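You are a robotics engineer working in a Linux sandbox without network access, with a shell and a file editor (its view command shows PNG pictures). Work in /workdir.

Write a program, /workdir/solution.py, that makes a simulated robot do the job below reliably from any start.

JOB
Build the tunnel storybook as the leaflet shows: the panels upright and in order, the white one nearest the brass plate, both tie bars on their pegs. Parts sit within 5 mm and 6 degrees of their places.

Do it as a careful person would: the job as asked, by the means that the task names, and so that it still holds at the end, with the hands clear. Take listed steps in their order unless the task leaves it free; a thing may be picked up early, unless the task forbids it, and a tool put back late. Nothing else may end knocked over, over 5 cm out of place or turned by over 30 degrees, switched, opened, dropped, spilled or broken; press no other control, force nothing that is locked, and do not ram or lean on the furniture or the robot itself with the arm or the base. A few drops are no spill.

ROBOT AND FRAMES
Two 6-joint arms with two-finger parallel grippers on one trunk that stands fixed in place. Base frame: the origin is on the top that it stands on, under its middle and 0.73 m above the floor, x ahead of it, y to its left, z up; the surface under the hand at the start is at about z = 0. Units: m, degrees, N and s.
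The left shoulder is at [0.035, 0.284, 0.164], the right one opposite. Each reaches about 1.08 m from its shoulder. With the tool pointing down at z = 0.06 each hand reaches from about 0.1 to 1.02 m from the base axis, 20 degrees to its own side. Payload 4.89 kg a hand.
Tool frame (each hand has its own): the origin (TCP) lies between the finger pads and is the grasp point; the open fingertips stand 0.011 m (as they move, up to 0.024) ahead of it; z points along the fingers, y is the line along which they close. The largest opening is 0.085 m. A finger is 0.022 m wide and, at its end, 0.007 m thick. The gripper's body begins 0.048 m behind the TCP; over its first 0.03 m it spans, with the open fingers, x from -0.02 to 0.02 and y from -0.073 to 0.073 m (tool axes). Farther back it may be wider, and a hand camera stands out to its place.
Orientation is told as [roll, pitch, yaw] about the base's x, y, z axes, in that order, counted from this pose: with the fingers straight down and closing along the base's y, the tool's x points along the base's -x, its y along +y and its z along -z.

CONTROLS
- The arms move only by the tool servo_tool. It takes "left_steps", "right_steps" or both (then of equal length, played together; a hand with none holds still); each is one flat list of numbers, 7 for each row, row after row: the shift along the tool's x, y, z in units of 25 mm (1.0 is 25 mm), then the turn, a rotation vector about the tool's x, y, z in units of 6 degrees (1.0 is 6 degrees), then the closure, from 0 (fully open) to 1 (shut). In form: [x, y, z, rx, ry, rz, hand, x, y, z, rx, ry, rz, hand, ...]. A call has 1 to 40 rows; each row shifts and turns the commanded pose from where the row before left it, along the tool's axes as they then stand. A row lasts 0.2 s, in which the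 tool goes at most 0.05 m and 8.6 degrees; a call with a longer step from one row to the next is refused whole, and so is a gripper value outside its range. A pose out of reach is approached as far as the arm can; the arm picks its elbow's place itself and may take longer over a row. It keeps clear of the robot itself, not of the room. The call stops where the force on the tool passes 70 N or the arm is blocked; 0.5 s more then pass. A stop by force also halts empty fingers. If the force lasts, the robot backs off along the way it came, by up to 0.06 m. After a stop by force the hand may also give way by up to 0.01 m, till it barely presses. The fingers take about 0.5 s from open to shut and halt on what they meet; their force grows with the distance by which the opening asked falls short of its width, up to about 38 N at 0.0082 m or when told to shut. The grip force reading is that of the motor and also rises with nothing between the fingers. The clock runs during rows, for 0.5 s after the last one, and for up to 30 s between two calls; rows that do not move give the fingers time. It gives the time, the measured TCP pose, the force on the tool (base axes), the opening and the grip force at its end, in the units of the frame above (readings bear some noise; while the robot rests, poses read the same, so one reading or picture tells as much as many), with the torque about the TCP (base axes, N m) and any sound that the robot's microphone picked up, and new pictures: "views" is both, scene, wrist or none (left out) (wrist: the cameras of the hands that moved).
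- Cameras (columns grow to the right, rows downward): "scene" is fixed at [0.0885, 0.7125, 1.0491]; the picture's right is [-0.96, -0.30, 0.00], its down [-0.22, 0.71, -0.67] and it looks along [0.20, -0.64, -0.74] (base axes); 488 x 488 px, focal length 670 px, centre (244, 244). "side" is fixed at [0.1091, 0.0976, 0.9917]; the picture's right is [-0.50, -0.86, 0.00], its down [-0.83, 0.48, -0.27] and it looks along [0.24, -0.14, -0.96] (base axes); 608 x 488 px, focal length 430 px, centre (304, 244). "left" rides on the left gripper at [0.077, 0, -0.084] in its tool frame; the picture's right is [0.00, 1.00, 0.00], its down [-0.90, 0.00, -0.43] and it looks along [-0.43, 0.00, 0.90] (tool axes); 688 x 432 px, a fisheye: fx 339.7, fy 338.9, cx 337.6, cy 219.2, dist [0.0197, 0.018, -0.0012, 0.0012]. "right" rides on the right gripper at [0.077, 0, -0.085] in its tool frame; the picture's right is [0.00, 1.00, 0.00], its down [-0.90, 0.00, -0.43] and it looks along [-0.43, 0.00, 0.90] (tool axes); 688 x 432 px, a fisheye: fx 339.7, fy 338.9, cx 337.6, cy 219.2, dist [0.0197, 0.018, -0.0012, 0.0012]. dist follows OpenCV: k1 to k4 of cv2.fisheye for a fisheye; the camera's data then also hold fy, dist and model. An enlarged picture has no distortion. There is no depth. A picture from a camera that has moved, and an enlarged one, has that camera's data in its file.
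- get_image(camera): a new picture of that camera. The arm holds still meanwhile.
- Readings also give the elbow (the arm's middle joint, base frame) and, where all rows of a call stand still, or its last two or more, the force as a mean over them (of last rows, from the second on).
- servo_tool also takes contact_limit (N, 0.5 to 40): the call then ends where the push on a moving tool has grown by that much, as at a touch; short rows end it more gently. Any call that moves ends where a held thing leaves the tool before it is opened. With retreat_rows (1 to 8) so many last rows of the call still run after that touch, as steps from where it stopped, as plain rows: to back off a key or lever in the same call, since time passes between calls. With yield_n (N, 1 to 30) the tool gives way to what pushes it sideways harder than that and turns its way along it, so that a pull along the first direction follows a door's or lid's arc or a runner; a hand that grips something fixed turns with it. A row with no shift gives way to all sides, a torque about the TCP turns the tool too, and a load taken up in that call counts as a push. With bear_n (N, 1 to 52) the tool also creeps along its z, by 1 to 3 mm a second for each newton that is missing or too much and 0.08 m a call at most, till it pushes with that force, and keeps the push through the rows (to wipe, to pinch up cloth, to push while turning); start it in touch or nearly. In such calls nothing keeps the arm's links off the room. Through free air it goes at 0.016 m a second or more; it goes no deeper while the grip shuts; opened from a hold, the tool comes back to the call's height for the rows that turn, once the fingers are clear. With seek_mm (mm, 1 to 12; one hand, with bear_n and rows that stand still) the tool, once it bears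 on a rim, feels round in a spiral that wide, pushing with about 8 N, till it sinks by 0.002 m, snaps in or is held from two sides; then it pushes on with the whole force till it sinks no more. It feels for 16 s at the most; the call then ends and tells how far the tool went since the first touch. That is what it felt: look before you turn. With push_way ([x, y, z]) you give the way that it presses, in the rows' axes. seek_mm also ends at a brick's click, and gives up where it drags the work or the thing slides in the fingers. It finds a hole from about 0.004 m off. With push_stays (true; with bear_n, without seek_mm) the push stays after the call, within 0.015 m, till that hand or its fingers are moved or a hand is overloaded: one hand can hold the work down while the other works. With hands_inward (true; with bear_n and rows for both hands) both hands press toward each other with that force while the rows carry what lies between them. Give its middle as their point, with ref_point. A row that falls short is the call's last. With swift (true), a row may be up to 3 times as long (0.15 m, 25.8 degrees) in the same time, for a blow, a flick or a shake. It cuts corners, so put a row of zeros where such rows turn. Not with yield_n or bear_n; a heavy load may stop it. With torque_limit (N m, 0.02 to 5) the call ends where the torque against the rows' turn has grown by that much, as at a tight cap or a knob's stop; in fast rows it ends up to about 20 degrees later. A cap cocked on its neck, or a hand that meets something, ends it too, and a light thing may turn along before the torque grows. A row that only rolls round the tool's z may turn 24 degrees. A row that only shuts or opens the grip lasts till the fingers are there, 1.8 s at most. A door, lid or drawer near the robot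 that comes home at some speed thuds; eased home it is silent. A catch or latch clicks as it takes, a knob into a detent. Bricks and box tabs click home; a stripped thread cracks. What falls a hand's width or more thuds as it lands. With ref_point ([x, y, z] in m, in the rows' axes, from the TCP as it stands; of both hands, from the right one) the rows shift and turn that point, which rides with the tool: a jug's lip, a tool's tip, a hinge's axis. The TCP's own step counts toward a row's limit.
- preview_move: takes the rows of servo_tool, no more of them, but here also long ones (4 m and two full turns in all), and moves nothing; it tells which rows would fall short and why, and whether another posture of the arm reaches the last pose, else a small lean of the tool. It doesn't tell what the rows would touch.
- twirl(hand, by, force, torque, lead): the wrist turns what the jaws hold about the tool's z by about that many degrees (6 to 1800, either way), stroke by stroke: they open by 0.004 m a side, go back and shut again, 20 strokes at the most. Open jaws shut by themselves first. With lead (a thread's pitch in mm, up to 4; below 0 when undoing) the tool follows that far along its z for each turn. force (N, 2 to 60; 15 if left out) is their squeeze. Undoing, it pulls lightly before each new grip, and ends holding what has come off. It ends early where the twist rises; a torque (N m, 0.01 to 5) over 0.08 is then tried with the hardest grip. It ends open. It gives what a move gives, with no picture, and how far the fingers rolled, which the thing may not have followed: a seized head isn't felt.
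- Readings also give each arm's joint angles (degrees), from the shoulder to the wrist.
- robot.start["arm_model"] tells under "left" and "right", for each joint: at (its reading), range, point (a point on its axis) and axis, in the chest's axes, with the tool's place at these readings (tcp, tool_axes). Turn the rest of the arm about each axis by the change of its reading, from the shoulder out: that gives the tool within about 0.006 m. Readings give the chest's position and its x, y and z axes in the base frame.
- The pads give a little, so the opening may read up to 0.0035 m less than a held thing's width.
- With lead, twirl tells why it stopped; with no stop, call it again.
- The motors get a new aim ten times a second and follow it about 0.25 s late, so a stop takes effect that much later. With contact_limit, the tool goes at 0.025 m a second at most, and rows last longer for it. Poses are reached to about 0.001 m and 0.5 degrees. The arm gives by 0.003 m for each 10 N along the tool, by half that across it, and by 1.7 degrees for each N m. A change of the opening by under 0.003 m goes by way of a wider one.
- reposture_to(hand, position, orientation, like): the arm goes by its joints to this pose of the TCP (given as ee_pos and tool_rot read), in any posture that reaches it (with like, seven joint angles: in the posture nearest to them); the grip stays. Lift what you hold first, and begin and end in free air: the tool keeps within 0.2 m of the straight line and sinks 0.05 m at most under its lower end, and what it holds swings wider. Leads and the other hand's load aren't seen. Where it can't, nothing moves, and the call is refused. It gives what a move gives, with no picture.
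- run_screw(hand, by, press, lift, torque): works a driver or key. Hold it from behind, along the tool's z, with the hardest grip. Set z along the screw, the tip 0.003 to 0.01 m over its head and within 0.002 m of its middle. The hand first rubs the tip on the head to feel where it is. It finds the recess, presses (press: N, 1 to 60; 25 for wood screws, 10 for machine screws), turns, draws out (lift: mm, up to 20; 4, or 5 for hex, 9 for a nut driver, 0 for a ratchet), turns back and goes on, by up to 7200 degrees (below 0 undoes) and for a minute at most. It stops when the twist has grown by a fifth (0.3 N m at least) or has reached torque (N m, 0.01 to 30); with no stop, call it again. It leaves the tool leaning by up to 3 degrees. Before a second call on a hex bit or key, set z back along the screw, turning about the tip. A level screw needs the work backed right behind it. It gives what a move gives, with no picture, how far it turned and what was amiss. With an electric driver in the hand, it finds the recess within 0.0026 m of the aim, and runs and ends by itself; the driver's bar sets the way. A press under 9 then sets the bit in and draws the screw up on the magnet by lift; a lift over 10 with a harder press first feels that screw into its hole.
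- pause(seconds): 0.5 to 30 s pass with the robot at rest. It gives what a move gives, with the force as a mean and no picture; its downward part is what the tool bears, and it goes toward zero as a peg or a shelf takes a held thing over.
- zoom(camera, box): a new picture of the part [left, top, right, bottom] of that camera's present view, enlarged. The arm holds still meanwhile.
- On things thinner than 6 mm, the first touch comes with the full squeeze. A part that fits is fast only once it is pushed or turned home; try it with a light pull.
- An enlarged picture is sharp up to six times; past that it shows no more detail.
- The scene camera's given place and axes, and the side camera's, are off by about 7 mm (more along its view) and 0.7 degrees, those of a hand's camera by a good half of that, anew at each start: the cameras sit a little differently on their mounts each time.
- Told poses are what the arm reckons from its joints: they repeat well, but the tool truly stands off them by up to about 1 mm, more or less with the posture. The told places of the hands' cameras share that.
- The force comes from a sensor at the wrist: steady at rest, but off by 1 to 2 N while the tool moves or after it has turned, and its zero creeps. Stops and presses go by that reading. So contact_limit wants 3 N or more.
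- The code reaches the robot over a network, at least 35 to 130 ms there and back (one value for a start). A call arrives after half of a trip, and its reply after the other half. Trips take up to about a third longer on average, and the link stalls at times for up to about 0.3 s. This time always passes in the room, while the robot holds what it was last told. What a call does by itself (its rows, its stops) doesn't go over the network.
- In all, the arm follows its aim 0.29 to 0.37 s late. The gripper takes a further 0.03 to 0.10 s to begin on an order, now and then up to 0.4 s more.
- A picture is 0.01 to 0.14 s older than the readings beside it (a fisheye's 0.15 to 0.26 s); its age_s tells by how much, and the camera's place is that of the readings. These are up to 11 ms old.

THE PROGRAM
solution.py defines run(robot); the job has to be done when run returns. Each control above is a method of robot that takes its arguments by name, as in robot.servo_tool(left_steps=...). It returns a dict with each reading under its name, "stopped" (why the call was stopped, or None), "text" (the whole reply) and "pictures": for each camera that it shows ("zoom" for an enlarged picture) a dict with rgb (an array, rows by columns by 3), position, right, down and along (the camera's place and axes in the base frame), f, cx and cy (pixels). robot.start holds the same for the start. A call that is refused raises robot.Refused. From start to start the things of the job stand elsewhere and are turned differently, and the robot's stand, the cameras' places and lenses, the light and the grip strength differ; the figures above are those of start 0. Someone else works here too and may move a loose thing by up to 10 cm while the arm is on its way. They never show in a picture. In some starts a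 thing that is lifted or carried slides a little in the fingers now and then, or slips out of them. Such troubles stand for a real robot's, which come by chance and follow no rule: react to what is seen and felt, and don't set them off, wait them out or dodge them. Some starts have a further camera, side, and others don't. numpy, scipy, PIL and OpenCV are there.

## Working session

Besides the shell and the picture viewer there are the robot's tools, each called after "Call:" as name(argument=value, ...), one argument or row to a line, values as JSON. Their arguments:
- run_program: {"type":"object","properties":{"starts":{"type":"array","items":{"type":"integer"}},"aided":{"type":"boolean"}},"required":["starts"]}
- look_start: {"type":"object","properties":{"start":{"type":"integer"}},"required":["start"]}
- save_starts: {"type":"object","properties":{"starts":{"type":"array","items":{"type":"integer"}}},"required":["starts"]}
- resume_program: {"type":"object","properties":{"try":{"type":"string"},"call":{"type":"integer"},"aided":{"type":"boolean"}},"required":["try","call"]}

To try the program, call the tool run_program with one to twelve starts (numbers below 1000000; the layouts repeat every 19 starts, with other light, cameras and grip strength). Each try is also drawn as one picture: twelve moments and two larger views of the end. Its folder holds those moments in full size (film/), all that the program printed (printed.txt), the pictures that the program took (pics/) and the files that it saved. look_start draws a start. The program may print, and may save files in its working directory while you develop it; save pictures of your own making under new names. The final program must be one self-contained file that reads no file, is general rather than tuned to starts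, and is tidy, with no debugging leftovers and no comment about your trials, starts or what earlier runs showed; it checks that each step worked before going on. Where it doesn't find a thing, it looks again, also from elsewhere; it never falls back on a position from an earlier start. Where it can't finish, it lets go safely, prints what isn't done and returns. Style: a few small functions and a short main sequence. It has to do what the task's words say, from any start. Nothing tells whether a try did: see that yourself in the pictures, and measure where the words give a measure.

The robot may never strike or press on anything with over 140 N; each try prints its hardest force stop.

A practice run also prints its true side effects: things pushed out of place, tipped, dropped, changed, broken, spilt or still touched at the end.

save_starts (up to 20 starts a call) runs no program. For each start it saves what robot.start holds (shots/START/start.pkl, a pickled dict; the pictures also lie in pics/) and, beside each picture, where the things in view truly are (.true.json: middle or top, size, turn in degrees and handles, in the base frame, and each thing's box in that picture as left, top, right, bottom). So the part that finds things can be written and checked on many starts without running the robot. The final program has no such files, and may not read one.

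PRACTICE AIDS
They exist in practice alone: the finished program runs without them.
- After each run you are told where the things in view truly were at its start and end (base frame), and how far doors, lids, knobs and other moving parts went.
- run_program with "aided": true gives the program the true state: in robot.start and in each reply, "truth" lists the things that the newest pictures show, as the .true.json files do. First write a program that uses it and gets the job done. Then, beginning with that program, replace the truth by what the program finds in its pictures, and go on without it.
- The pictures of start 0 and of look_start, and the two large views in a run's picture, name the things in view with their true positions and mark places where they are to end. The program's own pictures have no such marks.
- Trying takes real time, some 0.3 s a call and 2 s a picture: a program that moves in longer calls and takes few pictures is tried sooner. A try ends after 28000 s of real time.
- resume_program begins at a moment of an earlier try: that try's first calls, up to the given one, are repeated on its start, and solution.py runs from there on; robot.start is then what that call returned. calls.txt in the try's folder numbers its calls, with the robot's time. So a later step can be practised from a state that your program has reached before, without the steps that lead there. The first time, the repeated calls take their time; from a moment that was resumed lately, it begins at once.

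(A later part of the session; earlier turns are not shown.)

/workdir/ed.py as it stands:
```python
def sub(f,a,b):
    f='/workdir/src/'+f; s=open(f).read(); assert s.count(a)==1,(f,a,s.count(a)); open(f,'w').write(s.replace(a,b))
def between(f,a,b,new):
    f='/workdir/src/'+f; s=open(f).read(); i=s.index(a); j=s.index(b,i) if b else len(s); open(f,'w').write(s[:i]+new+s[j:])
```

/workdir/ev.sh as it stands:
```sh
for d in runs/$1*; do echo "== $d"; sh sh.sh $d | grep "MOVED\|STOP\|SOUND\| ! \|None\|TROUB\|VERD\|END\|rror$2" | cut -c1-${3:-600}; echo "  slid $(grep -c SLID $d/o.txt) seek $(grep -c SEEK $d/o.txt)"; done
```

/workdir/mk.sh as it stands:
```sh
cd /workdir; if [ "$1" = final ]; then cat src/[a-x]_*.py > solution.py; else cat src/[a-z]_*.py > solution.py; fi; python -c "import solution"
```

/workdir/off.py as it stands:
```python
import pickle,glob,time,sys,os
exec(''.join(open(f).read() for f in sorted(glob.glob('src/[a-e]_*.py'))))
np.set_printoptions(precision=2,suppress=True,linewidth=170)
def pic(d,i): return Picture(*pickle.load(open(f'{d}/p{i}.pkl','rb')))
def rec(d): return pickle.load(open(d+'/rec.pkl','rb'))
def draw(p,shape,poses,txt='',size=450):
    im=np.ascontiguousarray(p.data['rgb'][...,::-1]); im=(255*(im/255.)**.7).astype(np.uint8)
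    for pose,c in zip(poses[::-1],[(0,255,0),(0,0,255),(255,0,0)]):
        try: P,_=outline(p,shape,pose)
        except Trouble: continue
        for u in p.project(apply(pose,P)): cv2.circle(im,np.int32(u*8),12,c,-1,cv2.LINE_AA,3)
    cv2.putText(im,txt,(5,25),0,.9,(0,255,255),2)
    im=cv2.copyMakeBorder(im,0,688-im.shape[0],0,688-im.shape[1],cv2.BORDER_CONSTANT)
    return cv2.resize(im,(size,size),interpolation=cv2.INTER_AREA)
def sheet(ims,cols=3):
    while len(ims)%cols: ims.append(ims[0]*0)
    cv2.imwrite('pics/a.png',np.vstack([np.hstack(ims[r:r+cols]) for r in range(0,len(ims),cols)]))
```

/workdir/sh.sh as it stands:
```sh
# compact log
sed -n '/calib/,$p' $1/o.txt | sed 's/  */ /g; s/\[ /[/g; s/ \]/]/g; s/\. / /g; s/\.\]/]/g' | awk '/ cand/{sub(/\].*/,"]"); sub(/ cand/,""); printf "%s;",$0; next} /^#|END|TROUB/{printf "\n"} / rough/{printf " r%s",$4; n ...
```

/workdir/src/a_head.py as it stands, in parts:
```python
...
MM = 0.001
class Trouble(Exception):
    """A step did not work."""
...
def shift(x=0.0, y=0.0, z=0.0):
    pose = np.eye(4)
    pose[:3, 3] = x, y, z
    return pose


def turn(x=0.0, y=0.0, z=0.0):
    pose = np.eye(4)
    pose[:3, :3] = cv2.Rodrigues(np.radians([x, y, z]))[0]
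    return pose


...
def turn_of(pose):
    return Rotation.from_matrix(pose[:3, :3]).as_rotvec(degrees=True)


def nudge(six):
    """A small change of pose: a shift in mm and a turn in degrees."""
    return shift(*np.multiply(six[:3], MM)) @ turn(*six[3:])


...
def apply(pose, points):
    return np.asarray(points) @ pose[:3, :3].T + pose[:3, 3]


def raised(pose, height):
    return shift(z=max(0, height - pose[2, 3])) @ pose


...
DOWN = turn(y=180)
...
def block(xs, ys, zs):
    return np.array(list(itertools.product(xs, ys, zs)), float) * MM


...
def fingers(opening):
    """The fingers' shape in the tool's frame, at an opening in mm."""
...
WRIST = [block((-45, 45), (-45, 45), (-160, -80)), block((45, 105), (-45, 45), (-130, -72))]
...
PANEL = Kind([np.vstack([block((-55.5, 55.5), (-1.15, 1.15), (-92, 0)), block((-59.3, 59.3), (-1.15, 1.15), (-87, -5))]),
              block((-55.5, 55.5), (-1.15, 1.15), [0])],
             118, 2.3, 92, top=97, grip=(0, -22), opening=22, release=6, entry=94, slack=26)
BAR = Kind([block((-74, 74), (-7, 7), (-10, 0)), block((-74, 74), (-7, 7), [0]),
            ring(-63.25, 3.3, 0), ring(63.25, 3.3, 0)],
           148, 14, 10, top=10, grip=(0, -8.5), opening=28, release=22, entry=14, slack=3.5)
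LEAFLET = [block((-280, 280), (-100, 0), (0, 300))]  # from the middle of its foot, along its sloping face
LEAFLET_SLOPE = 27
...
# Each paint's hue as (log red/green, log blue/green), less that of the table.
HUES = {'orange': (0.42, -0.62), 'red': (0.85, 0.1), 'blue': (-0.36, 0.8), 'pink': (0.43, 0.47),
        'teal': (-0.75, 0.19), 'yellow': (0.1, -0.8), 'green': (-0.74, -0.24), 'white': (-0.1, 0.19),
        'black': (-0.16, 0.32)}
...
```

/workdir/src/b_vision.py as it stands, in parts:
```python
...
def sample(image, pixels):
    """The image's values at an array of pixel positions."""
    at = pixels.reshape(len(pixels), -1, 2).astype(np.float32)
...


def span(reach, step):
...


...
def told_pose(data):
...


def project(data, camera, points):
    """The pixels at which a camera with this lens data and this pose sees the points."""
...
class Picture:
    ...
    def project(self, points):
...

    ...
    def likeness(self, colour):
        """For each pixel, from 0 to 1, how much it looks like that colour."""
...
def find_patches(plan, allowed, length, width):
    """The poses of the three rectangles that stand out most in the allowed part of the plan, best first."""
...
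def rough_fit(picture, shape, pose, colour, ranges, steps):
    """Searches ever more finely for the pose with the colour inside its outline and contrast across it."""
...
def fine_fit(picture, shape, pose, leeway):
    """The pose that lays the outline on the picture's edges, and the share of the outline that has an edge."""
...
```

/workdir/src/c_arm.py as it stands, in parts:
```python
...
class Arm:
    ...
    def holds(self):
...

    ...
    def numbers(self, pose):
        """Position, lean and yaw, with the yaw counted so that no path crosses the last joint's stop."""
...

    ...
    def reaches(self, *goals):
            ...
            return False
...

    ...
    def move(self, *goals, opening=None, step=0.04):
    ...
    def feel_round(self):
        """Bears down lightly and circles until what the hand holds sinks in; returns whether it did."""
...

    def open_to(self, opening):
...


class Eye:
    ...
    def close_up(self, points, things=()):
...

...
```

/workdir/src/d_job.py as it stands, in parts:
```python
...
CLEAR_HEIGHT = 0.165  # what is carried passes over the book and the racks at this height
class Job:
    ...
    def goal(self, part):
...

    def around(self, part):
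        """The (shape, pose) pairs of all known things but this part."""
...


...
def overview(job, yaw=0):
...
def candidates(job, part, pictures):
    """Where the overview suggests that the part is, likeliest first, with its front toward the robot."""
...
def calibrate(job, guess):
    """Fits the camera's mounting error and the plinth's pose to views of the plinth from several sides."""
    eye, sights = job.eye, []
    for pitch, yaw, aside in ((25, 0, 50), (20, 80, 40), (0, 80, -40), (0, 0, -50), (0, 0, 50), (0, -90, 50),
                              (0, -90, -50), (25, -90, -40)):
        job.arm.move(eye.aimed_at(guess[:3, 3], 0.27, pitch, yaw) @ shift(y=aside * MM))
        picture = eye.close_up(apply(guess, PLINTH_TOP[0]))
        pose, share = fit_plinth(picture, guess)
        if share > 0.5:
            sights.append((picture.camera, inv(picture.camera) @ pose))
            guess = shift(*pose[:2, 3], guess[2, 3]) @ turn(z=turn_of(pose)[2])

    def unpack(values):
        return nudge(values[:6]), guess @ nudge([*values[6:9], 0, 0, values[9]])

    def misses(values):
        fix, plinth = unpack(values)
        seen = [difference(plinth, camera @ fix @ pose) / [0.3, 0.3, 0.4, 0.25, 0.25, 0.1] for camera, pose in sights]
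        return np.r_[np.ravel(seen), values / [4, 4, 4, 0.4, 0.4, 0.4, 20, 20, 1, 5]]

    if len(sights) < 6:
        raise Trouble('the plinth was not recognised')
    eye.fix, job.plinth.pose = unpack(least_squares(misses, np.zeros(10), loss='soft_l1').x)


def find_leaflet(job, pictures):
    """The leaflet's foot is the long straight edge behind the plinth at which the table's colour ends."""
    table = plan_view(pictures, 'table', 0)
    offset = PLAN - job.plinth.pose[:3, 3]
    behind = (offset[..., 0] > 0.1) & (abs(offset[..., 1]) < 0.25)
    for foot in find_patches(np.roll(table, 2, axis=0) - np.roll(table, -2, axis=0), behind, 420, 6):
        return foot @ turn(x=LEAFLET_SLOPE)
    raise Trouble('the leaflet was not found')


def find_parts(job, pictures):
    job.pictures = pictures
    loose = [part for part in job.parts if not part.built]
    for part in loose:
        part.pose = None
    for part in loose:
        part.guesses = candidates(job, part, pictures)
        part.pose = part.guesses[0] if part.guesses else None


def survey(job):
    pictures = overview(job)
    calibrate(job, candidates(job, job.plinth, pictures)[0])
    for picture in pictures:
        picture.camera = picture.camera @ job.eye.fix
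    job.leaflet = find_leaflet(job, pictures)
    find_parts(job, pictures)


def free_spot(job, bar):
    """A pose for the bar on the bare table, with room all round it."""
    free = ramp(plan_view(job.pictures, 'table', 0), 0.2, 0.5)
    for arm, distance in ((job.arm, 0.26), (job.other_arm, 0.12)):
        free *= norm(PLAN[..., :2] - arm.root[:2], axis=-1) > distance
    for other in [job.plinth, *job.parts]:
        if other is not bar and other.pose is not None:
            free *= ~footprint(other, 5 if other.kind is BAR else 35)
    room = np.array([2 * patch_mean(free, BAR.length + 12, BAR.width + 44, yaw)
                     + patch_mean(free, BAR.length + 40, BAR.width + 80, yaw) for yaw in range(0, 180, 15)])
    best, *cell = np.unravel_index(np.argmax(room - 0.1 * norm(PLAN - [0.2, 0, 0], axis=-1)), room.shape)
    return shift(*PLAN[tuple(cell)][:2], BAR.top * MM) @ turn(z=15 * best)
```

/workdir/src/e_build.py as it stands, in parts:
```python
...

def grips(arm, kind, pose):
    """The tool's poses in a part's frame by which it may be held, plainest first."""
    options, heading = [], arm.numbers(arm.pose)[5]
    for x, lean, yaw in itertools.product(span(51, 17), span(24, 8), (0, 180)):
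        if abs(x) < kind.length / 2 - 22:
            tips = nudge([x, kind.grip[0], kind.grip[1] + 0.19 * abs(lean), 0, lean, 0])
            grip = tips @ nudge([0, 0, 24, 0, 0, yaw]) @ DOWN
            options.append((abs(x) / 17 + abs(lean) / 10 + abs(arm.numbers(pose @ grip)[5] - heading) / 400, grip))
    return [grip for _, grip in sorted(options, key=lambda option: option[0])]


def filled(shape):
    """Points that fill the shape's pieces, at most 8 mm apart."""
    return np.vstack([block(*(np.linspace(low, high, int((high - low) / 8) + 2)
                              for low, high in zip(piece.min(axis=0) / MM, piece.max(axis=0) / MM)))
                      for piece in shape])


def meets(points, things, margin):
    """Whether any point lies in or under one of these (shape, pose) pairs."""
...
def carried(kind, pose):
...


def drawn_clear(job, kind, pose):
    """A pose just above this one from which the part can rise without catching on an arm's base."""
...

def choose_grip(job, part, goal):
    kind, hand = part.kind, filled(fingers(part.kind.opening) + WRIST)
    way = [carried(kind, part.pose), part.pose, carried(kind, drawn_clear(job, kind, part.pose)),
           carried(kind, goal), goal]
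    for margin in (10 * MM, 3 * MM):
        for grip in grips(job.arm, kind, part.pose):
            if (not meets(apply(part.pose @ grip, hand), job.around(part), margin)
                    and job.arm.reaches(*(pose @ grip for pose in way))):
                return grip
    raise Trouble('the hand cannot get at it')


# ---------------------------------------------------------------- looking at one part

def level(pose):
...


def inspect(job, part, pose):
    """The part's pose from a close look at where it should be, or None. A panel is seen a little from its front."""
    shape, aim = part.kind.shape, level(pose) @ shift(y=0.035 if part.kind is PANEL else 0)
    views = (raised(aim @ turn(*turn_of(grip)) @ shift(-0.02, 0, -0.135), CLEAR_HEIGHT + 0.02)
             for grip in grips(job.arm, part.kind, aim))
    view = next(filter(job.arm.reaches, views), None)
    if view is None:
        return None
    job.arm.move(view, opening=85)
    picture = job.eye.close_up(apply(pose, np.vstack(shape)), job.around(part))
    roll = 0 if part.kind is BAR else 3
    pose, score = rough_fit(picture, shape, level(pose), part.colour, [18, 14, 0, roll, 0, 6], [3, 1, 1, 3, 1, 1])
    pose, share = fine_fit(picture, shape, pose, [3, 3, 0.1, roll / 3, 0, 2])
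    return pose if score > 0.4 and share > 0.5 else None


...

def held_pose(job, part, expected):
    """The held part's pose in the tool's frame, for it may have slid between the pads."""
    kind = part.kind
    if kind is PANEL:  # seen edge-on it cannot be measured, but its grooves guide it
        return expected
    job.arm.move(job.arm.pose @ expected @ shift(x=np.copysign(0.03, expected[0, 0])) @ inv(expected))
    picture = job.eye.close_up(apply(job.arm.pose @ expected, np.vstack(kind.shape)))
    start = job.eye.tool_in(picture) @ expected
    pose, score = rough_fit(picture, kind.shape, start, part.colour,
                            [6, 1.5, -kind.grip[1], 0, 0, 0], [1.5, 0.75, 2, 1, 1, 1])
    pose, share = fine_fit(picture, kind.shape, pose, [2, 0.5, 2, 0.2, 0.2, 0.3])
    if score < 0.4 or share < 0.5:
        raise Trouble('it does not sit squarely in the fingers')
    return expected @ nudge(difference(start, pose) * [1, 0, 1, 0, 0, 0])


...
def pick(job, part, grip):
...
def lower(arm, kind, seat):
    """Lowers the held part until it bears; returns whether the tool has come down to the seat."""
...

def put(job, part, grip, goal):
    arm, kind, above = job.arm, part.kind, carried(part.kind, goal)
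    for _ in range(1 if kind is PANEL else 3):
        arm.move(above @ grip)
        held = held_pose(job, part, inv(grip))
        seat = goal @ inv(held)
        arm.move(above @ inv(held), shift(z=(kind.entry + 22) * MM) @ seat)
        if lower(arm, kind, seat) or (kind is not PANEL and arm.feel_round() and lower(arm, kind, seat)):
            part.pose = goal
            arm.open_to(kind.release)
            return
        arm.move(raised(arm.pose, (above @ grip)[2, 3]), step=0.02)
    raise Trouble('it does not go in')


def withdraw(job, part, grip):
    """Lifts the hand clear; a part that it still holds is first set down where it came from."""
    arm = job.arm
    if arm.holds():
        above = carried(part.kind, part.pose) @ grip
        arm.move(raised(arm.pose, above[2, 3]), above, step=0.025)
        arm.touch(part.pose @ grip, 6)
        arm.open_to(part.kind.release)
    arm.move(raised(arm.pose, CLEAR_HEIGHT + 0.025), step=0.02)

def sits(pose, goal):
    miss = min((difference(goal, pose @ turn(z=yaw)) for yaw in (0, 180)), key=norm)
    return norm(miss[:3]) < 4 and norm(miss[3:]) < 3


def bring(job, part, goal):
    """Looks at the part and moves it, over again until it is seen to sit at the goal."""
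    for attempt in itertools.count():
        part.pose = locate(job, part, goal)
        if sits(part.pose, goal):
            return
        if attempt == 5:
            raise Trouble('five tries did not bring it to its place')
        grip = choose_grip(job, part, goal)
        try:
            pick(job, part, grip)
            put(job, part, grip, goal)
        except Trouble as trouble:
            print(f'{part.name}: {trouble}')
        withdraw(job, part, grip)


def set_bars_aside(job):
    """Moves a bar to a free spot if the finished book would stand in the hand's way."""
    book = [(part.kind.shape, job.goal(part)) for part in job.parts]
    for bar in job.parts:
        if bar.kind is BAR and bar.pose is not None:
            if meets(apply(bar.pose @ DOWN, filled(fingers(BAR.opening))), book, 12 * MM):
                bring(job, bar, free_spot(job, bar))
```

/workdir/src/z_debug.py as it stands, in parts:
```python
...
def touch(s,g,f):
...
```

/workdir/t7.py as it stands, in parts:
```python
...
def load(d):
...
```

```bash
cd /workdir && sed -i 's/| sed .s\/  \*\/ \/g;/| sed '"'"'s\/  *\/ \/g; s\/99999[0-9]*\/\/g; s\/00000[0-9]*\/\/g; s\/; the commanded pose is now the measured one\/\/g;/' sh.sh && sh ev.sh 016 '' 900
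```

```text
== runs/016_start1
# 234 front tie bar | r0.80 f0.99 seen 237 [0.9 -1 0.3 0.1 0] | grip [-0 -0 1] | r0.73 f0.91 held 245 [-2.3 0.5 0] err [-1.1 -0.1 0.6 -0.1 1] | touch 1 10.4 | r0.70 f0.98 seen 252 [-0.9 -1.1 0.7 -0.2 0] |VERDICT OK 0.7 [] |
END calls 253 t 468.9 real 661 cpu 67 |
  slid 2 seek 0
== runs/016_start10
# 216 front tie bar | r0.66 f0.95 seen 219 [1.1 0.9 0.1 0 0] | grip [-51 0 -1] | r0.63 f0.84 held 227 [-0.9 1.1 0] err [-0.1 -0.5 0.1 -0.3 1] | SLID 229 [-0.6 0.5 6.7 -0.2 -6] w 14.0 z 0.151 | touch 1 10.4 | r0.70 f0.94 seen 234 [0.8 0.5 0.6 -0.1 0] |VERDICT OK 2.2 [] |
END calls 235 t 417.3 real 604 cpu 64 |
  slid 7 seek 0
== runs/016_start17
# 152 teal panel | r0.77 f0.88 seen 155 [-0.6 -0.3 -0 0.3 0] | grip [0 0 -1] | STOP 160 stopped in row 8 (left hand): the held thing left the tool | SLID 160 [-0.3 2.9 -103.2 -0.2 -1] w 0.0 z 0.202 | ! 160 pick stopped in row 8 (left hand): the held thing left the tool | r0.80 f0.90 seen 164 [-0.7 -0.2 0 0.2 1] | grip [0 0 -1] | held 170 [0 0 0] err [-0 -0.8 0.8 -0.2 0] | touch 1 9.8 | r0.78 f0.95 seen 177 [0.3 -0.7 0.9 -0.3 0] |
# 243 front tie bar | r0.68 f0.82 seen 246 [0.7 -0.4 -0 0.1 0] | grip [0 0 -1] | r0.65 f0.92 held 254 [-0.5 1.6 0] err [-0.4 -0.6 1.5 0.1 0] | touch 1 10.4 | r0.72 f0.95 seen 261 [-0.7 0.1 0.8 0.1 0] |VERDICT OK 2.0 [] |
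END calls 262 t 482.2 real 639 cpu 67 |
  slid 5 seek 0
== runs/016_start6
# 236 front tie bar | r0.69 f0.78 seen 239 [-0.4 0.8 0.1 0.2 0] | grip [-0 -0 1] | r0.68 f0.90 held 247 [-0.3 0.4 0] err [0.4 -0.2 0.8 0.2 1] | touch 1 10.3 | r0.71 f0.78 seen 254 [-1 -0.1 0.3 0.1 0] |VERDICT OK 2.2 [] |
END calls 255 t 455.6 real 647 cpu 66 |
  slid 3 seek 1
== runs/016_start7
# 154 pink panel | r0.77 f0.87 seen 157 [-0.1 -0 0 0.2 0] | grip [-0 -0 1] | STOP 162 stopped in row 9 (left hand): the held thing left the tool | SLID 162 [-1.5 3.4 -140.5 -0.3 -2] w 0.0 z 0.239 | ! 162 pick stopped in row 9 (left hand): the held thing left the tool | r0.78 f0.93 seen 166 [0.1 -0.2 0.1 0.3 2] | grip [-0 -0 1] | held 172 [0 0 0] err [-0.3 -0.3 -0.1 0 0] | touch 1 9.3 | r0.68 f0.98 seen 179 [0.3 1.3 0.5 0.2 0] |
# 261 front tie bar | r0.71 f0.97 seen 264 [0.7 0.2 0.1 0 0] | grip [-0 -0 1] | r0.64 f0.98 held 272 [0.3 0.6 0] err [0.7 -0 0.6 0.1 0] | touch 1 15.8 | SEEK : [-0.0021, -0.0035, -0.0017] | | touch 1 9.1 | r0.70 f0.99 seen 281 [0.3 0.6 0.5 0.1 0] |VERDICT OK 1.4 [] |
END calls 282 t 521.2 real 726 cpu 70 |
  slid 3 seek 1
== runs/016_start9
# 216 back tie bar | r0.67 f0.99 seen 219 [1 0.8 0.1 0.3 0] | grip [0 0 -1] | MOVED 222 dark tie bar [[0.147, -0.146, 0.005], [0.18, -0.023, 0.005]] -> [0.137, 0.028, 0.005] 96.0 0 | SLID 223 [50.4 41.5 0.5 5.7 -0] w 0.0 z 0.026 | ! 224 pick the fingers did not close on it | r0.00 f0.00 seen 228 None | r0.51 f0.54 seen 231 [91.6 -260.6 126.4 -5.3 0] | grip [0 0 -1] | SLID 235 [-91 260.7 -126.3 5.1 -0] w 0.0 z 0.152 | ! 236 pick the fingers did not close on it | r0.49 f0.64 seen 240 [91.5 -261.7 126.4 -4.9 0] | grip [0 0 -1] | SLID 244 [-93.5 260.8 -126.1 5.2 -0] w 0.0 z 0.152 | ! 245 pick the fingers did not close on it | r0.49 f0.66 seen 249 [92.9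 -261.5 126.4 -5 0] | grip [0 0 -1] | SLID 253 [-91.7 262.3 -126.2 4.8 -0] w 0.0 z 0.152 | ! 254 pick the fingers did not close on it | r0.46 f0.67 seen 258 [92.7 -261.8 126.4 -4.9 0] | grip [0 0 -1] | SLID 262 [-92.6 261.5 -126.4 5.1 -0] w 0.0
TROUBLE 269 |VERDICT BAD 299.7 [('back tie bar', array([83., -259., 126., -5., 0])), ('front tie bar', array([83., -129., 126., -5., 0]))] |
END calls 269 t 474.1 real 662 cpu 68 |
  slid 9 seek 0
```

```bash
cd /workdir && cat > sc.py <<'E'
import re,glob,sys,numpy as np
R={}
for d in sorted(sum((glob.glob('runs/'+a+'*') for a in sys.argv[1:]),[])):
    placed=False
    for l in open(d+'/o.txt'):
        w=l.split()
        if l.startswith('#'): name=w[-2] if w[-1]=='panel' else w[-1]; placed=False
        if w[:1]==['rough']: r=float(w[3])
        if w[:1]==['fine']: f=float(w[2])
        if w[:1]==['touch']: placed=True
        if w[:1]==['seen']: R.setdefault((name,placed),[]).append((r,f))
for k in sorted(R):
    a=np.array(R[k]); print(k,len(a),'r',np.sort(a[:,0])[:5],'f',np.sort(a[:,1])[:5])
E
python sc.py 015 016_start1 016_start6 016_start7; sh sh.sh runs/016_start10 | tail -3 | cut -c1-600
```

```text
('bar', False) 23 r [0.65 0.66 0.68 0.69 0.69] f [0.78 0.82 0.9  0.95 0.95]
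('bar', True) 22 r [0.65 0.68 0.69 0.7  0.7 ] f [0.78 0.78 0.79 0.9  0.94]
('blue', False) 8 r [0.79 0.79 0.8  0.81 0.81] f [0.9  0.91 0.91 0.91 0.92]
('blue', True) 8 r [0.64 0.66 0.69 0.69 0.69] f [0.95 0.95 0.96 0.96 0.97]
('green', False) 7 r [0.71 0.72 0.74 0.76 0.77] f [0.85 0.87 0.87 0.9  0.91]
('green', True) 7 r [0.63 0.66 0.67 0.68 0.68] f [0.95 0.95 0.96 0.96 0.97]
('orange', False) 8 r [0.67 0.68 0.68 0.69 0.71] f [0.9  0.91 0.91 0.91 0.92]
('orange', True) 8 r [0.68 0.7  0.7  0.72 0.73] f [0.97 0.97 0.97 0.97 0.98]
('pink', False) 9 r [0.73 0.75 0.75 0.75 0.76] f [0.86 0.87 0.89 0.9  0.91]
('pink', True) 8 r [0.63 0.68 0.68 0.69 0.69] f [0.66 0.96 0.96 0.97 0.97]
('red', False) 8 r [0.63 0.64 0.68 0.69 0.69] f [0.9  0.9  0.9  0.92 0.92]
('red', True) 8 r [0.56 0.6  0.61 0.62 0.62] f [0.8  0.95 0.96 0.97 0.97]
('side', False) 16 r [0.63 0.65 0.65 0.69 0.72] f [0.75 0.77 0.78 0.8  0.81]
('side', True) 16 r [0.52 0.56 0.59 0.6  0.63] f [0.76 0.77 0.79 0.8  0.8 ]
('teal', False) 8 r [0.77 0.8  0.8  0.82 0.82] f [0.83 0.83 0.88 0.9  0.9 ]
('teal', True) 7 r [0.75 0.75 0.77 0.77 0.78] f [0.95 0.95 0.97 0.97 0.97]
('white', False) 7 r [0.59 0.61 0.62 0.65 0.67] f [0.79 0.82 0.83 0.84 0.84]
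('white', True) 7 r [0.72 0.74 0.75 0.79 0.81] f [0.95 0.96 0.97 0.97 0.98]
('yellow', False) 7 r [0.6  0.62 0.63 0.65 0.65] f [0.88 0.89 0.9  0.91 0.91]
('yellow', True) 7 r [0.59 0.59 0.59 0.61 0.61] f [0.9  0.95 0.96 0.96 0.98]
# 198 back tie bar | r0.79 f1.00 seen 201 [1.1 0.8 0.2 -0.2 0] | grip [0 0 -1] | r0.69 f0.93 held 209 [-1.5 1.4 0] err [-0.7 0.4 1 0.2 1] | touch 1 10.2 | r0.70 f0.97 seen 216 [-0 0.8 0.7 0.1 0] |
# 216 front tie bar | r0.66 f0.95 seen 219 [1.1 0.9 0.1 0 0] | grip [-51 0 -1] | r0.63 f0.84 held 227 [-0.9 1.1 0] err [-0.1 -0.5 0.1 -0.3 1] | SLID 229 [-0.6 0.5 6.7 -0.2 -6] w 14.0 z 0.151 | touch 1 10.4 | r0.70 f0.94 seen 234 [0.8 0.5 0.6 -0.1 0] |VERDICT OK 2.2 [] |
END calls 235 t 417.3 real 604 cpu 64 |
```

```bash
cd /workdir && python - <<'E'
from t7 import *
job=load('runs/016_start10')
bar=max(job.parts[-2:],key=lambda p:p.pose[0,3]); print(bar.name,bar.pose[:2,3],job.leaflet[:3,3],len(job.pictures))
book=[(p.kind.shape,job.goal(p)) for p in job.parts]
for yaw in (0,180):
  g=nudge([0,0,-8.5,0,0,0])@nudge([0,0,24,0,0,yaw])@DOWN
  for nm,sh in(('f',fingers(28)),('w',WRIST)):
    for tn,th in (('book',book),('leaf',[(LEAFLET,job.leaflet)])):
        print(yaw,nm,tn,next((m for m in range(40) if meets(apply(bar.pose@g,filled(sh)),th,m*MM)),None))
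E
sh sh.sh runs/016_start10 | head -2 | cut -c1-700; grep -n "preview" runs/016_start10/calls.txt | tail -4 | cut -c1-150
```

```text
front tie bar [ 0.55 -0.19] [ 0.58 -0.12  0.  ] 5
0 f book 18
0 f leaf 3
0 w book None
0 w leaf 33
180 f book 18
180 f leaf 3
180 w book None
180 w leaf 33
 calib [-3 -6.5 4 -0.6 -0.5 0.5] [-0.5 0.1 0.6 -0 0] hue 0.15 -0.28 | left side [-1.7 7.2 0 1 3]; right side [1.9 5.8 0 -1 3]; orange panel [-1.1 0.9 0 -1 0]; red panel [2.9 0.8 0 1 0]; blue panel [4 0.4 0 -1 0]; pink panel [2.6 1.7 0 1 0]; teal panel [-3 -0.3 0 -1 0]; yellow panel [2.6 1.7 0 1 0]; green panel [-4.1 0.6 0 -1 0]; white panel [-5.3 0.6 0 1 0]; back tie bar [-0.8 1.2 0 -1 0]; front tie bar [0 1 0 1 0];
# 34 left side | r0.79 f0.87 seen 37 [0.8 0.9 -0.1 0.5 3] | grip [-0 -8 1] | SLID 41 [-0.6 0.2 -1 -0.3 -3] w 14.0 z 0.118 | SLID 42 [0.2 0.6 -15 -0.3 -3] w 14.0 z 0.278 | r0.72 f0.84 held 45 [1.1 -13.8 0] err [1.3 0.3 0.6 0 1] | touch 1 11.0 | r0.68 f0.77 seen 52 [0.4 -0.8 0.6 0.1 1] |
214:214 385.5 s preview_move
217:217 387.7 s preview_move
220:220 390.1 s preview_move
232:232 413.6 s preview_move
```

```bash
cd /workdir && cat > t8.py <<'E'
from off import *
out={}
for d in sorted(glob.glob('runs/016*'))+['runs/015_start0','runs/015_start4']:
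    R=rec(d)[0]
    for a,b in zip(R,R[1:]):
        if a[0]=='rough' and b[0]=='fine' and a[5][0][0]==18 and a[-1][1]+b[-1][1]>1.0:
            p=pic(d,a[1]); px=p.project(apply(b[-1][0],block(span(48,4),[0],[0])))
            L={c:sample(p.likeness(c),px).mean() for c in [*HUES,'brown']}
            o=max((c for c in L if c!=a[4]),key=L.get)
            out.setdefault(a[4],[]).append((round(float(L[a[4]]),2),o,round(float(L[o]),2),d[5:].replace('start',''),a[1]))
for c,v in out.items(): print(c,sorted(v)[:(7 if c=='brown' else 2)],'|',sorted(v,key=lambda t:-t[2])[:1])
E
python t8.py | tr -d "',"
```

```text
brown [(0.88 orange 0.17 016_10 219) (0.9 pink 0.18 016_9 267) (0.9 pink 0.2 016_9 258) (0.91 pink 0.19 016_9 249) (0.92 pink 0.2 016_9 240) (0.93 pink 0.21 016_9 231) (0.98 black 0.13 015_4 237)] | [(0.93 pink 0.21 016_9 231)]
black [(0.89 blue 0.45 015_4 65) (0.93 blue 0.58 015_4 48)] | [(0.99 blue 0.67 016_1 88)]
orange [(0.81 yellow 0.01 015_4 82) (0.83 yellow 0.01 016_1 104)] | [(0.92 yellow 0.06 016_10 73)]
red [(0.23 pink 0.02 016_10 89) (0.34 pink 0.01 016_1 107)] | [(0.23 pink 0.02 016_10 89)]
blue [(0.72 teal 0.0 016_7 141) (0.72 teal 0.0 016_7 154)] | [(0.88 teal 0.0 016_1 123)]
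pink [(0.76 red 0.0 016_10 121) (0.83 red 0.0 016_1 139)] | [(0.83 red 0.0 016_1 139)]
teal [(0.96 green 0.0 015_4 150) (0.97 green 0.0 015_4 164)] | [(0.99 green 0.0 016_1 155)]
yellow [(0.37 orange 0.0 016_10 153) (0.4 orange 0.0 016_1 171)] | [(0.4 orange 0.0 016_1 171)]
green [(0.53 teal 0.06 016_10 182) (0.54 teal 0.06 016_9 200)] | [(0.55 teal 0.06 016_1 200)]
white [(0.78 blue 0.2 015_4 201) (0.79 blue 0.22 016_17 212)] | [(0.92 blue 0.34 016_10 198)]
```

```bash
cd /workdir && cat > t8.py <<'E'
from off import *
out={}
for d in sorted(sum((glob.glob('runs/'+a) for a in sys.argv[1:]),[])):
    R=rec(d)[0]
    for a,b in zip(R,R[1:]):
        if a[0]=='rough' and b[0]=='fine' and a[5][0][0]==18 and a[-1][1]+b[-1][1]>1.2:
            p=pic(d,a[1]); h=[]
            for y,z in ((0,0),(1.2,-8)):
                px=p.project(apply(b[-1][0],block(span(48,4),[y],[z]))); v=np.median(sample(p.hue,px),axis=0); h+=[np.degrees(np.arctan2(v[1],v[0])),norm(v)]
            out.setdefault(a[4],[]).append(h)
for c,v in out.items():
    v=np.array(v); q=HUES.get(c,(.85,.53)); print(c,'%.0f %.2f'%(np.degrees(np.arctan2(q[1],q[0])),norm(q)),*[np.percentile(v[:,k],[0,50,100]).round(2*(k%2)) for k in range(4)])
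E
python t8.py '016*' 015_start0 015_start4 | sed 's/  */ /g'
```

```text
brown 32 1.00 [-36. 41. 80.] [0.1 0.14 0.3 ] [-32. 55. 80.] [0.11 0.14 0.28]
black 117 0.36 [113. 116. 120.] [0.32 0.36 0.4 ] [113. 116. 119.] [0.31 0.36 0.39]
orange -56 0.75 [-60. -53. -50.] [0.52 0.57 0.65] [-64. -56. -32.] [0.33 0.66 0.79]
red 7 0.86 [ 9. 18. 22.] [0.78 0.85 0.97] [-14. 5. 12.] [0.74 0.83 1.01]
blue 114 0.88 [117. 118. 121.] [0.9 0.93 1.02] [116. 118. 123.] [0.66 0.83 1. ]
pink 48 0.64 [50. 52. 54.] [0.69 0.72 0.76] [41. 47. 57.] [0.6 0.69 0.76]
teal 166 0.77 [163. 164. 167.] [0.95 0.97 1.1 ] [165. 167. 171.] [0.7 0.87 1.02]
yellow -83 0.81 [-97. -94. -93.] [0.54 0.64 0.7 ] [-97. -91. -89.] [0.7 0.76 0.82]
green -162 0.78 [-173. -171. -168.] [0.66 0.7 0.8 ] [-162. -158. -150.] [0.43 0.61 0.68]
white 118 0.21 [122. 124. 128.] [0.23 0.25 0.29] [123. 129. 134.] [0.13 0.18 0.22]
```

```bash
cd /workdir && cat t5.py | head -12; python t6.py '016*' | sed 's/  */ /g'; python - <<'E'
from ed import *
between('a_head.py',"HUES = {","class Part","""HUES = {'orange': (0.4, -0.58), 'red': (0.83, 0.16), 'blue': (-0.39, 0.79), 'pink': (0.44, 0.5),
        'teal': (-0.78, 0.2), 'yellow': (0.0, -0.75), 'green': (-0.7, -0.19), 'white': (-0.115, 0.18),
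        'black': (-0.16, 0.32)}


""")
E
python t6.py '016*' | sed 's/  */ /g'
```

```text
from off import *
def ov(d):
    R,fix,P,th,M=rec(d); ps=[pic(d,i) for i in R[0][1]]
    for p in ps: p.camera=p.camera@fix
    return ps,P,th
if __name__=='__main__':
  ims=[]
  for s in (0,2,11):
    ps,P,th=ov(f'runs/013_start{s}')
    m=np.max([p.shows(PLAN)*sample(p.likeness('table'),p.project(PLAN)) for p in ps],axis=0)
    b=cv2.blur(m,(21,21))<.5
    im=np.uint8(np.dstack([m*200,m*200,m*200+b*55])); im[b,2]=180
_start1 [-9. 93. 2.] bla:68/24 bla:47/28 ora:37/15 red:58/0 blu:61/18 pin:66/12 tea:36/0 yel:39/0 gre:47/0 whi:66/27 bro:89/25 bro:85/34
start10 [-6. 96. 0.] bla:59/21 bla:55/24 ora:49/11 red:55/10 blu:59/23 pin:54/13 tea:43/0 yel:28/0 gre:48/12 whi:61/23 bro:86/20 bro:80/33
start17 [-42. 94. 2.] bla:70/21 bla:67/27 ora:43/11 red:60/11 blu:52/25 pin:64/13 tea:60/10 yel:53/10 gre:63/21 whi:66/34 bro:89/13 bro:82/33
_start6 [12. 95. -1.] bla:69/24 bla:62/25 ora:36/11 red:47/0 blu:60/26 pin:66/11 tea:61/0 yel:56/11 gre:49/0 whi:67/33 bro:88/16 bro:81/32
_start7 [-2. 97. 0.] bla:65/36 bla:57/36 ora:54/11 red:57/15 blu:58/18 pin:65/10 tea:51/11 yel:30/18 gre:52/10 whi:71/29 bro:91/14 bro:87/35
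_start9 [-2. 96. 0.] bla:70/25 bla:68/26 ora:46/0 red:58/11 blu:55/27 pin:63/11 tea:59/11 yel:62/13 gre:67/14 whi:72/27 bro:88/15 bro:82/32
_start1 [-9. 93. 2.] bla:68/24 bla:47/28 ora:40/16 red:61/10 blu:55/17 pin:65/12 tea:35/0 yel:56/10 gre:44/11 whi:60/30 bro:89/25 bro:85/34
start10 [-6. 96. 0.] bla:59/21 bla:55/24 ora:51/13 red:60/11 blu:56/23 pin:56/14 tea:42/0 yel:55/11 gre:46/13 whi:56/27 bro:86/20 bro:80/33
start17 [-42. 94. 2.] bla:70/21 bla:67/27 ora:43/11 red:62/10 blu:46/25 pin:64/13 tea:59/10 yel:55/12 gre:58/18 whi:64/35 bro:89/13 bro:82/33
_start6 [12. 95. -1.] bla:69/24 bla:62/25 ora:38/12 red:51/0 blu:57/26 pin:68/11 tea:60/0 yel:52/10 gre:50/0 whi:66/34 bro:88/16 bro:81/32
_start7 [-2. 97. 0.] bla:65/36 bla:57/36 ora:57/11 red:58/15 blu:59/18 pin:65/10 tea:50/11 yel:51/22 gre:51/10 whi:67/29 bro:91/14 bro:87/35
_start9 [-2. 96. 0.] bla:70/25 bla:68/26 ora:47/10 red:65/12 blu:54/27 pin:64/11 tea:58/11 yel:65/12 gre:60/13 whi:67/32 bro:88/15 bro:82/32
```

```bash
cd /workdir && cat > e1.py <<'E'
from ed import *
sub('a_head.py',"(-0.39, 0.79)","(-0.36, 0.8)"); sub('a_head.py',"(-0.115, 0.18)","(-0.1, 0.19)")
# survey
sub('d_job.py','''    if len(sights) < 6:
        raise Trouble('the plinth was not recognised')
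    eye.fix, job.plinth.pose = unpack(least_squares(misses, np.zeros(10), loss='soft_l1').x)
''','''    if len(sights) >= 6:
        eye.fix, job.plinth.pose = unpack(least_squares(misses, np.zeros(10), loss='soft_l1').x)
''')
between('d_job.py',"    for foot in find_patches","def find_parts",'''    feet = find_patches(np.roll(table, 2, axis=0) - np.roll(table, -2, axis=0), behind, 420, 6)
    return feet[0] @ turn(x=LEAFLET_SLOPE) if feet else None


''')
between('d_job.py',"def survey","def free_spot",'''def survey(job):
    """Finds the plinth, the leaflet and the parts, looking again with the hand turned if need be."""
    for yaw in (0, 45, -45):
        pictures = overview(job, yaw)
        for guess in candidates(job, job.plinth, pictures)[:1]:
            calibrate(job, guess)
        for picture in pictures:
            picture.camera = told_pose(picture.data) @ job.eye.fix
        if job.plinth.pose is not None:
            job.leaflet = find_leaflet(job, pictures)
        if job.leaflet is not None:
            return find_parts(job, pictures)
    raise Trouble('the plinth and the leaflet were not found')


''')
between('e_build.py',"def grips","def filled",'''def grips(arm, kind, pose):
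    """The tool's poses in a part's frame by which it may be held, each with its awkwardness, plainest first."""
    options, heading = [], arm.numbers(arm.pose)[5]
    for x, lean, yaw in itertools.product(span(51, 17), span(24, 8), (0, 180)):
        if abs(x) < kind.length / 2 - 22:
            tips = nudge([x, kind.grip[0], kind.grip[1] + 0.19 * abs(lean), 0, lean, 0])
            grip = tips @ nudge([0, 0, 24, 0, 0, yaw]) @ DOWN
            options.append((abs(x) / 17 + abs(lean) / 10 + abs(arm.numbers(pose @ grip)[5] - heading) / 400, grip))
    return sorted(options, key=lambda option: option[0])


''')
between('e_build.py',"def choose_grip","# -----",'''def choose_grip(job, part, goal):
    """The plainest grip that leaves room round the hand and lets the arm reach all the way."""
    kind, hand = part.kind, filled(fingers(part.kind.opening) + WRIST)
    way = [carried(kind, part.pose), part.pose, carried(kind, drawn_clear(job, kind, part.pose)),
           carried(kind, goal), goal]
    options = itertools.product(grips(job.arm, kind, part.pose), (10, 5, 2, -1))
    for (_, grip), room in sorted(options, key=lambda option: option[0][0] - option[1] / 4):
        if (not meets(apply(part.pose @ grip, hand), job.around(part), room * MM)
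                and job.arm.reaches(*(pose @ grip for pose in way))):
            return grip
    raise Trouble(f'the hand cannot get at the {part.name}')


''')
between('e_build.py',"def inspect","def held_pose",'''def recognise(picture, part, pose):
    """The part's pose in a picture that shows it standing near this pose, or None."""
    shape, roll = part.kind.shape, 0 if part.kind is BAR else 3
    pose, score = rough_fit(picture, shape, pose, part.colour, [18, 14, 0, roll, 0, 6], [3, 1, 1, 3, 1, 1])
    pose, share = fine_fit(picture, shape, pose, [3, 3, 0.1, roll / 3, 0, 2])
    top = picture.project(apply(pose, block(span(48, 4), [0], [0])))
    colour = max([*HUES, 'brown'], key=lambda name: sample(picture.likeness(name), top).mean())
    return pose if colour == part.colour and score + share > 1.2 else None


def inspect(job, part, pose):
    """The part's pose from one or two close looks at where it should be, or None."""
    aim = level(pose) @ shift(y=0.035 if part.kind is PANEL else 0)  # a panel is seen a little from its front
    views = (raised(aim @ turn(*turn_of(grip)) @ shift(-0.02, 0, -0.135), CLEAR_HEIGHT + 0.02)
             for _, grip in grips(job.arm, part.kind, aim))
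    for view in itertools.islice(filter(job.arm.reaches, views), 2):
        job.arm.move(view, opening=85)
        seen = recognise(job.eye.close_up(apply(pose, np.vstack(part.kind.shape)), job.around(part)), part, level(pose))
        if seen is not None:
            return seen
    return None


def guesses(job, part):
    """Where the part was last seen or left, then where new overviews suggest that it is."""
    if part.pose is not None:
        yield part.pose
    for yaw in (0, 90):
        find_parts(job, overview(job, yaw))
        yield from part.guesses


def locate(job, part):
    for guess in guesses(job, part):
        pose = inspect(job, part, guess)
        if pose is not None:
            return pose
    raise Trouble(f'the {part.name} was not found')


''')
between('e_build.py',"def put","def sits",'''def put(job, part, grip, goal):
    arm, kind, above = job.arm, part.kind, carried(part.kind, goal)
    for _ in range(1 if kind is PANEL else 3):
        arm.move(above @ grip)
        part.pose, held = goal, held_pose(job, part, inv(grip))
        seat = goal @ inv(held)
        arm.move(above @ inv(held), shift(z=(kind.entry + 22) * MM) @ seat)
        if lower(arm, kind, seat) or (kind is not PANEL and arm.feel_round() and lower(arm, kind, seat)):
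            return arm.open_to(kind.release)
        arm.move(raised(arm.pose, (above @ grip)[2, 3]), step=0.02)
    raise Trouble('it does not go in')


def put_back(job, part, grip, origin):
    """Sets the held part down where it came from, to be gripped afresh."""
    arm, above = job.arm, carried(part.kind, drawn_clear(job, part.kind, origin)) @ grip
    arm.move(raised(arm.pose, above[2, 3]), above, step=0.025)
    arm.touch(shift(z=-above[2, 3]) @ above, 6)
    arm.open_to(part.kind.release)
    part.pose = shift(*(above @ inv(grip) - origin)[:2, 3]) @ origin


''')
between('e_build.py',"def bring","def set_bars",'''def bring(job, part, goal):
    """Looks at the part and moves it, over again until it is seen to sit at the goal."""
    for attempt in itertools.count():
        origin = part.pose = locate(job, part)
        if sits(origin, goal):
            return
        if attempt == 5:
            raise Trouble(f'five tries did not bring the {part.name} to its place')
        grip = choose_grip(job, part, goal)
        try:
            pick(job, part, grip)
            put(job, part, grip, goal)
        except Trouble as trouble:
            print(f'{part.name}: {trouble}')
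            if job.arm.holds():
                put_back(job, part, grip, origin)
        job.arm.move(raised(job.arm.pose, CLEAR_HEIGHT + 0.025), step=0.02)


''')
E
python e1.py && sh mk.sh
```

```text
(no output)
```

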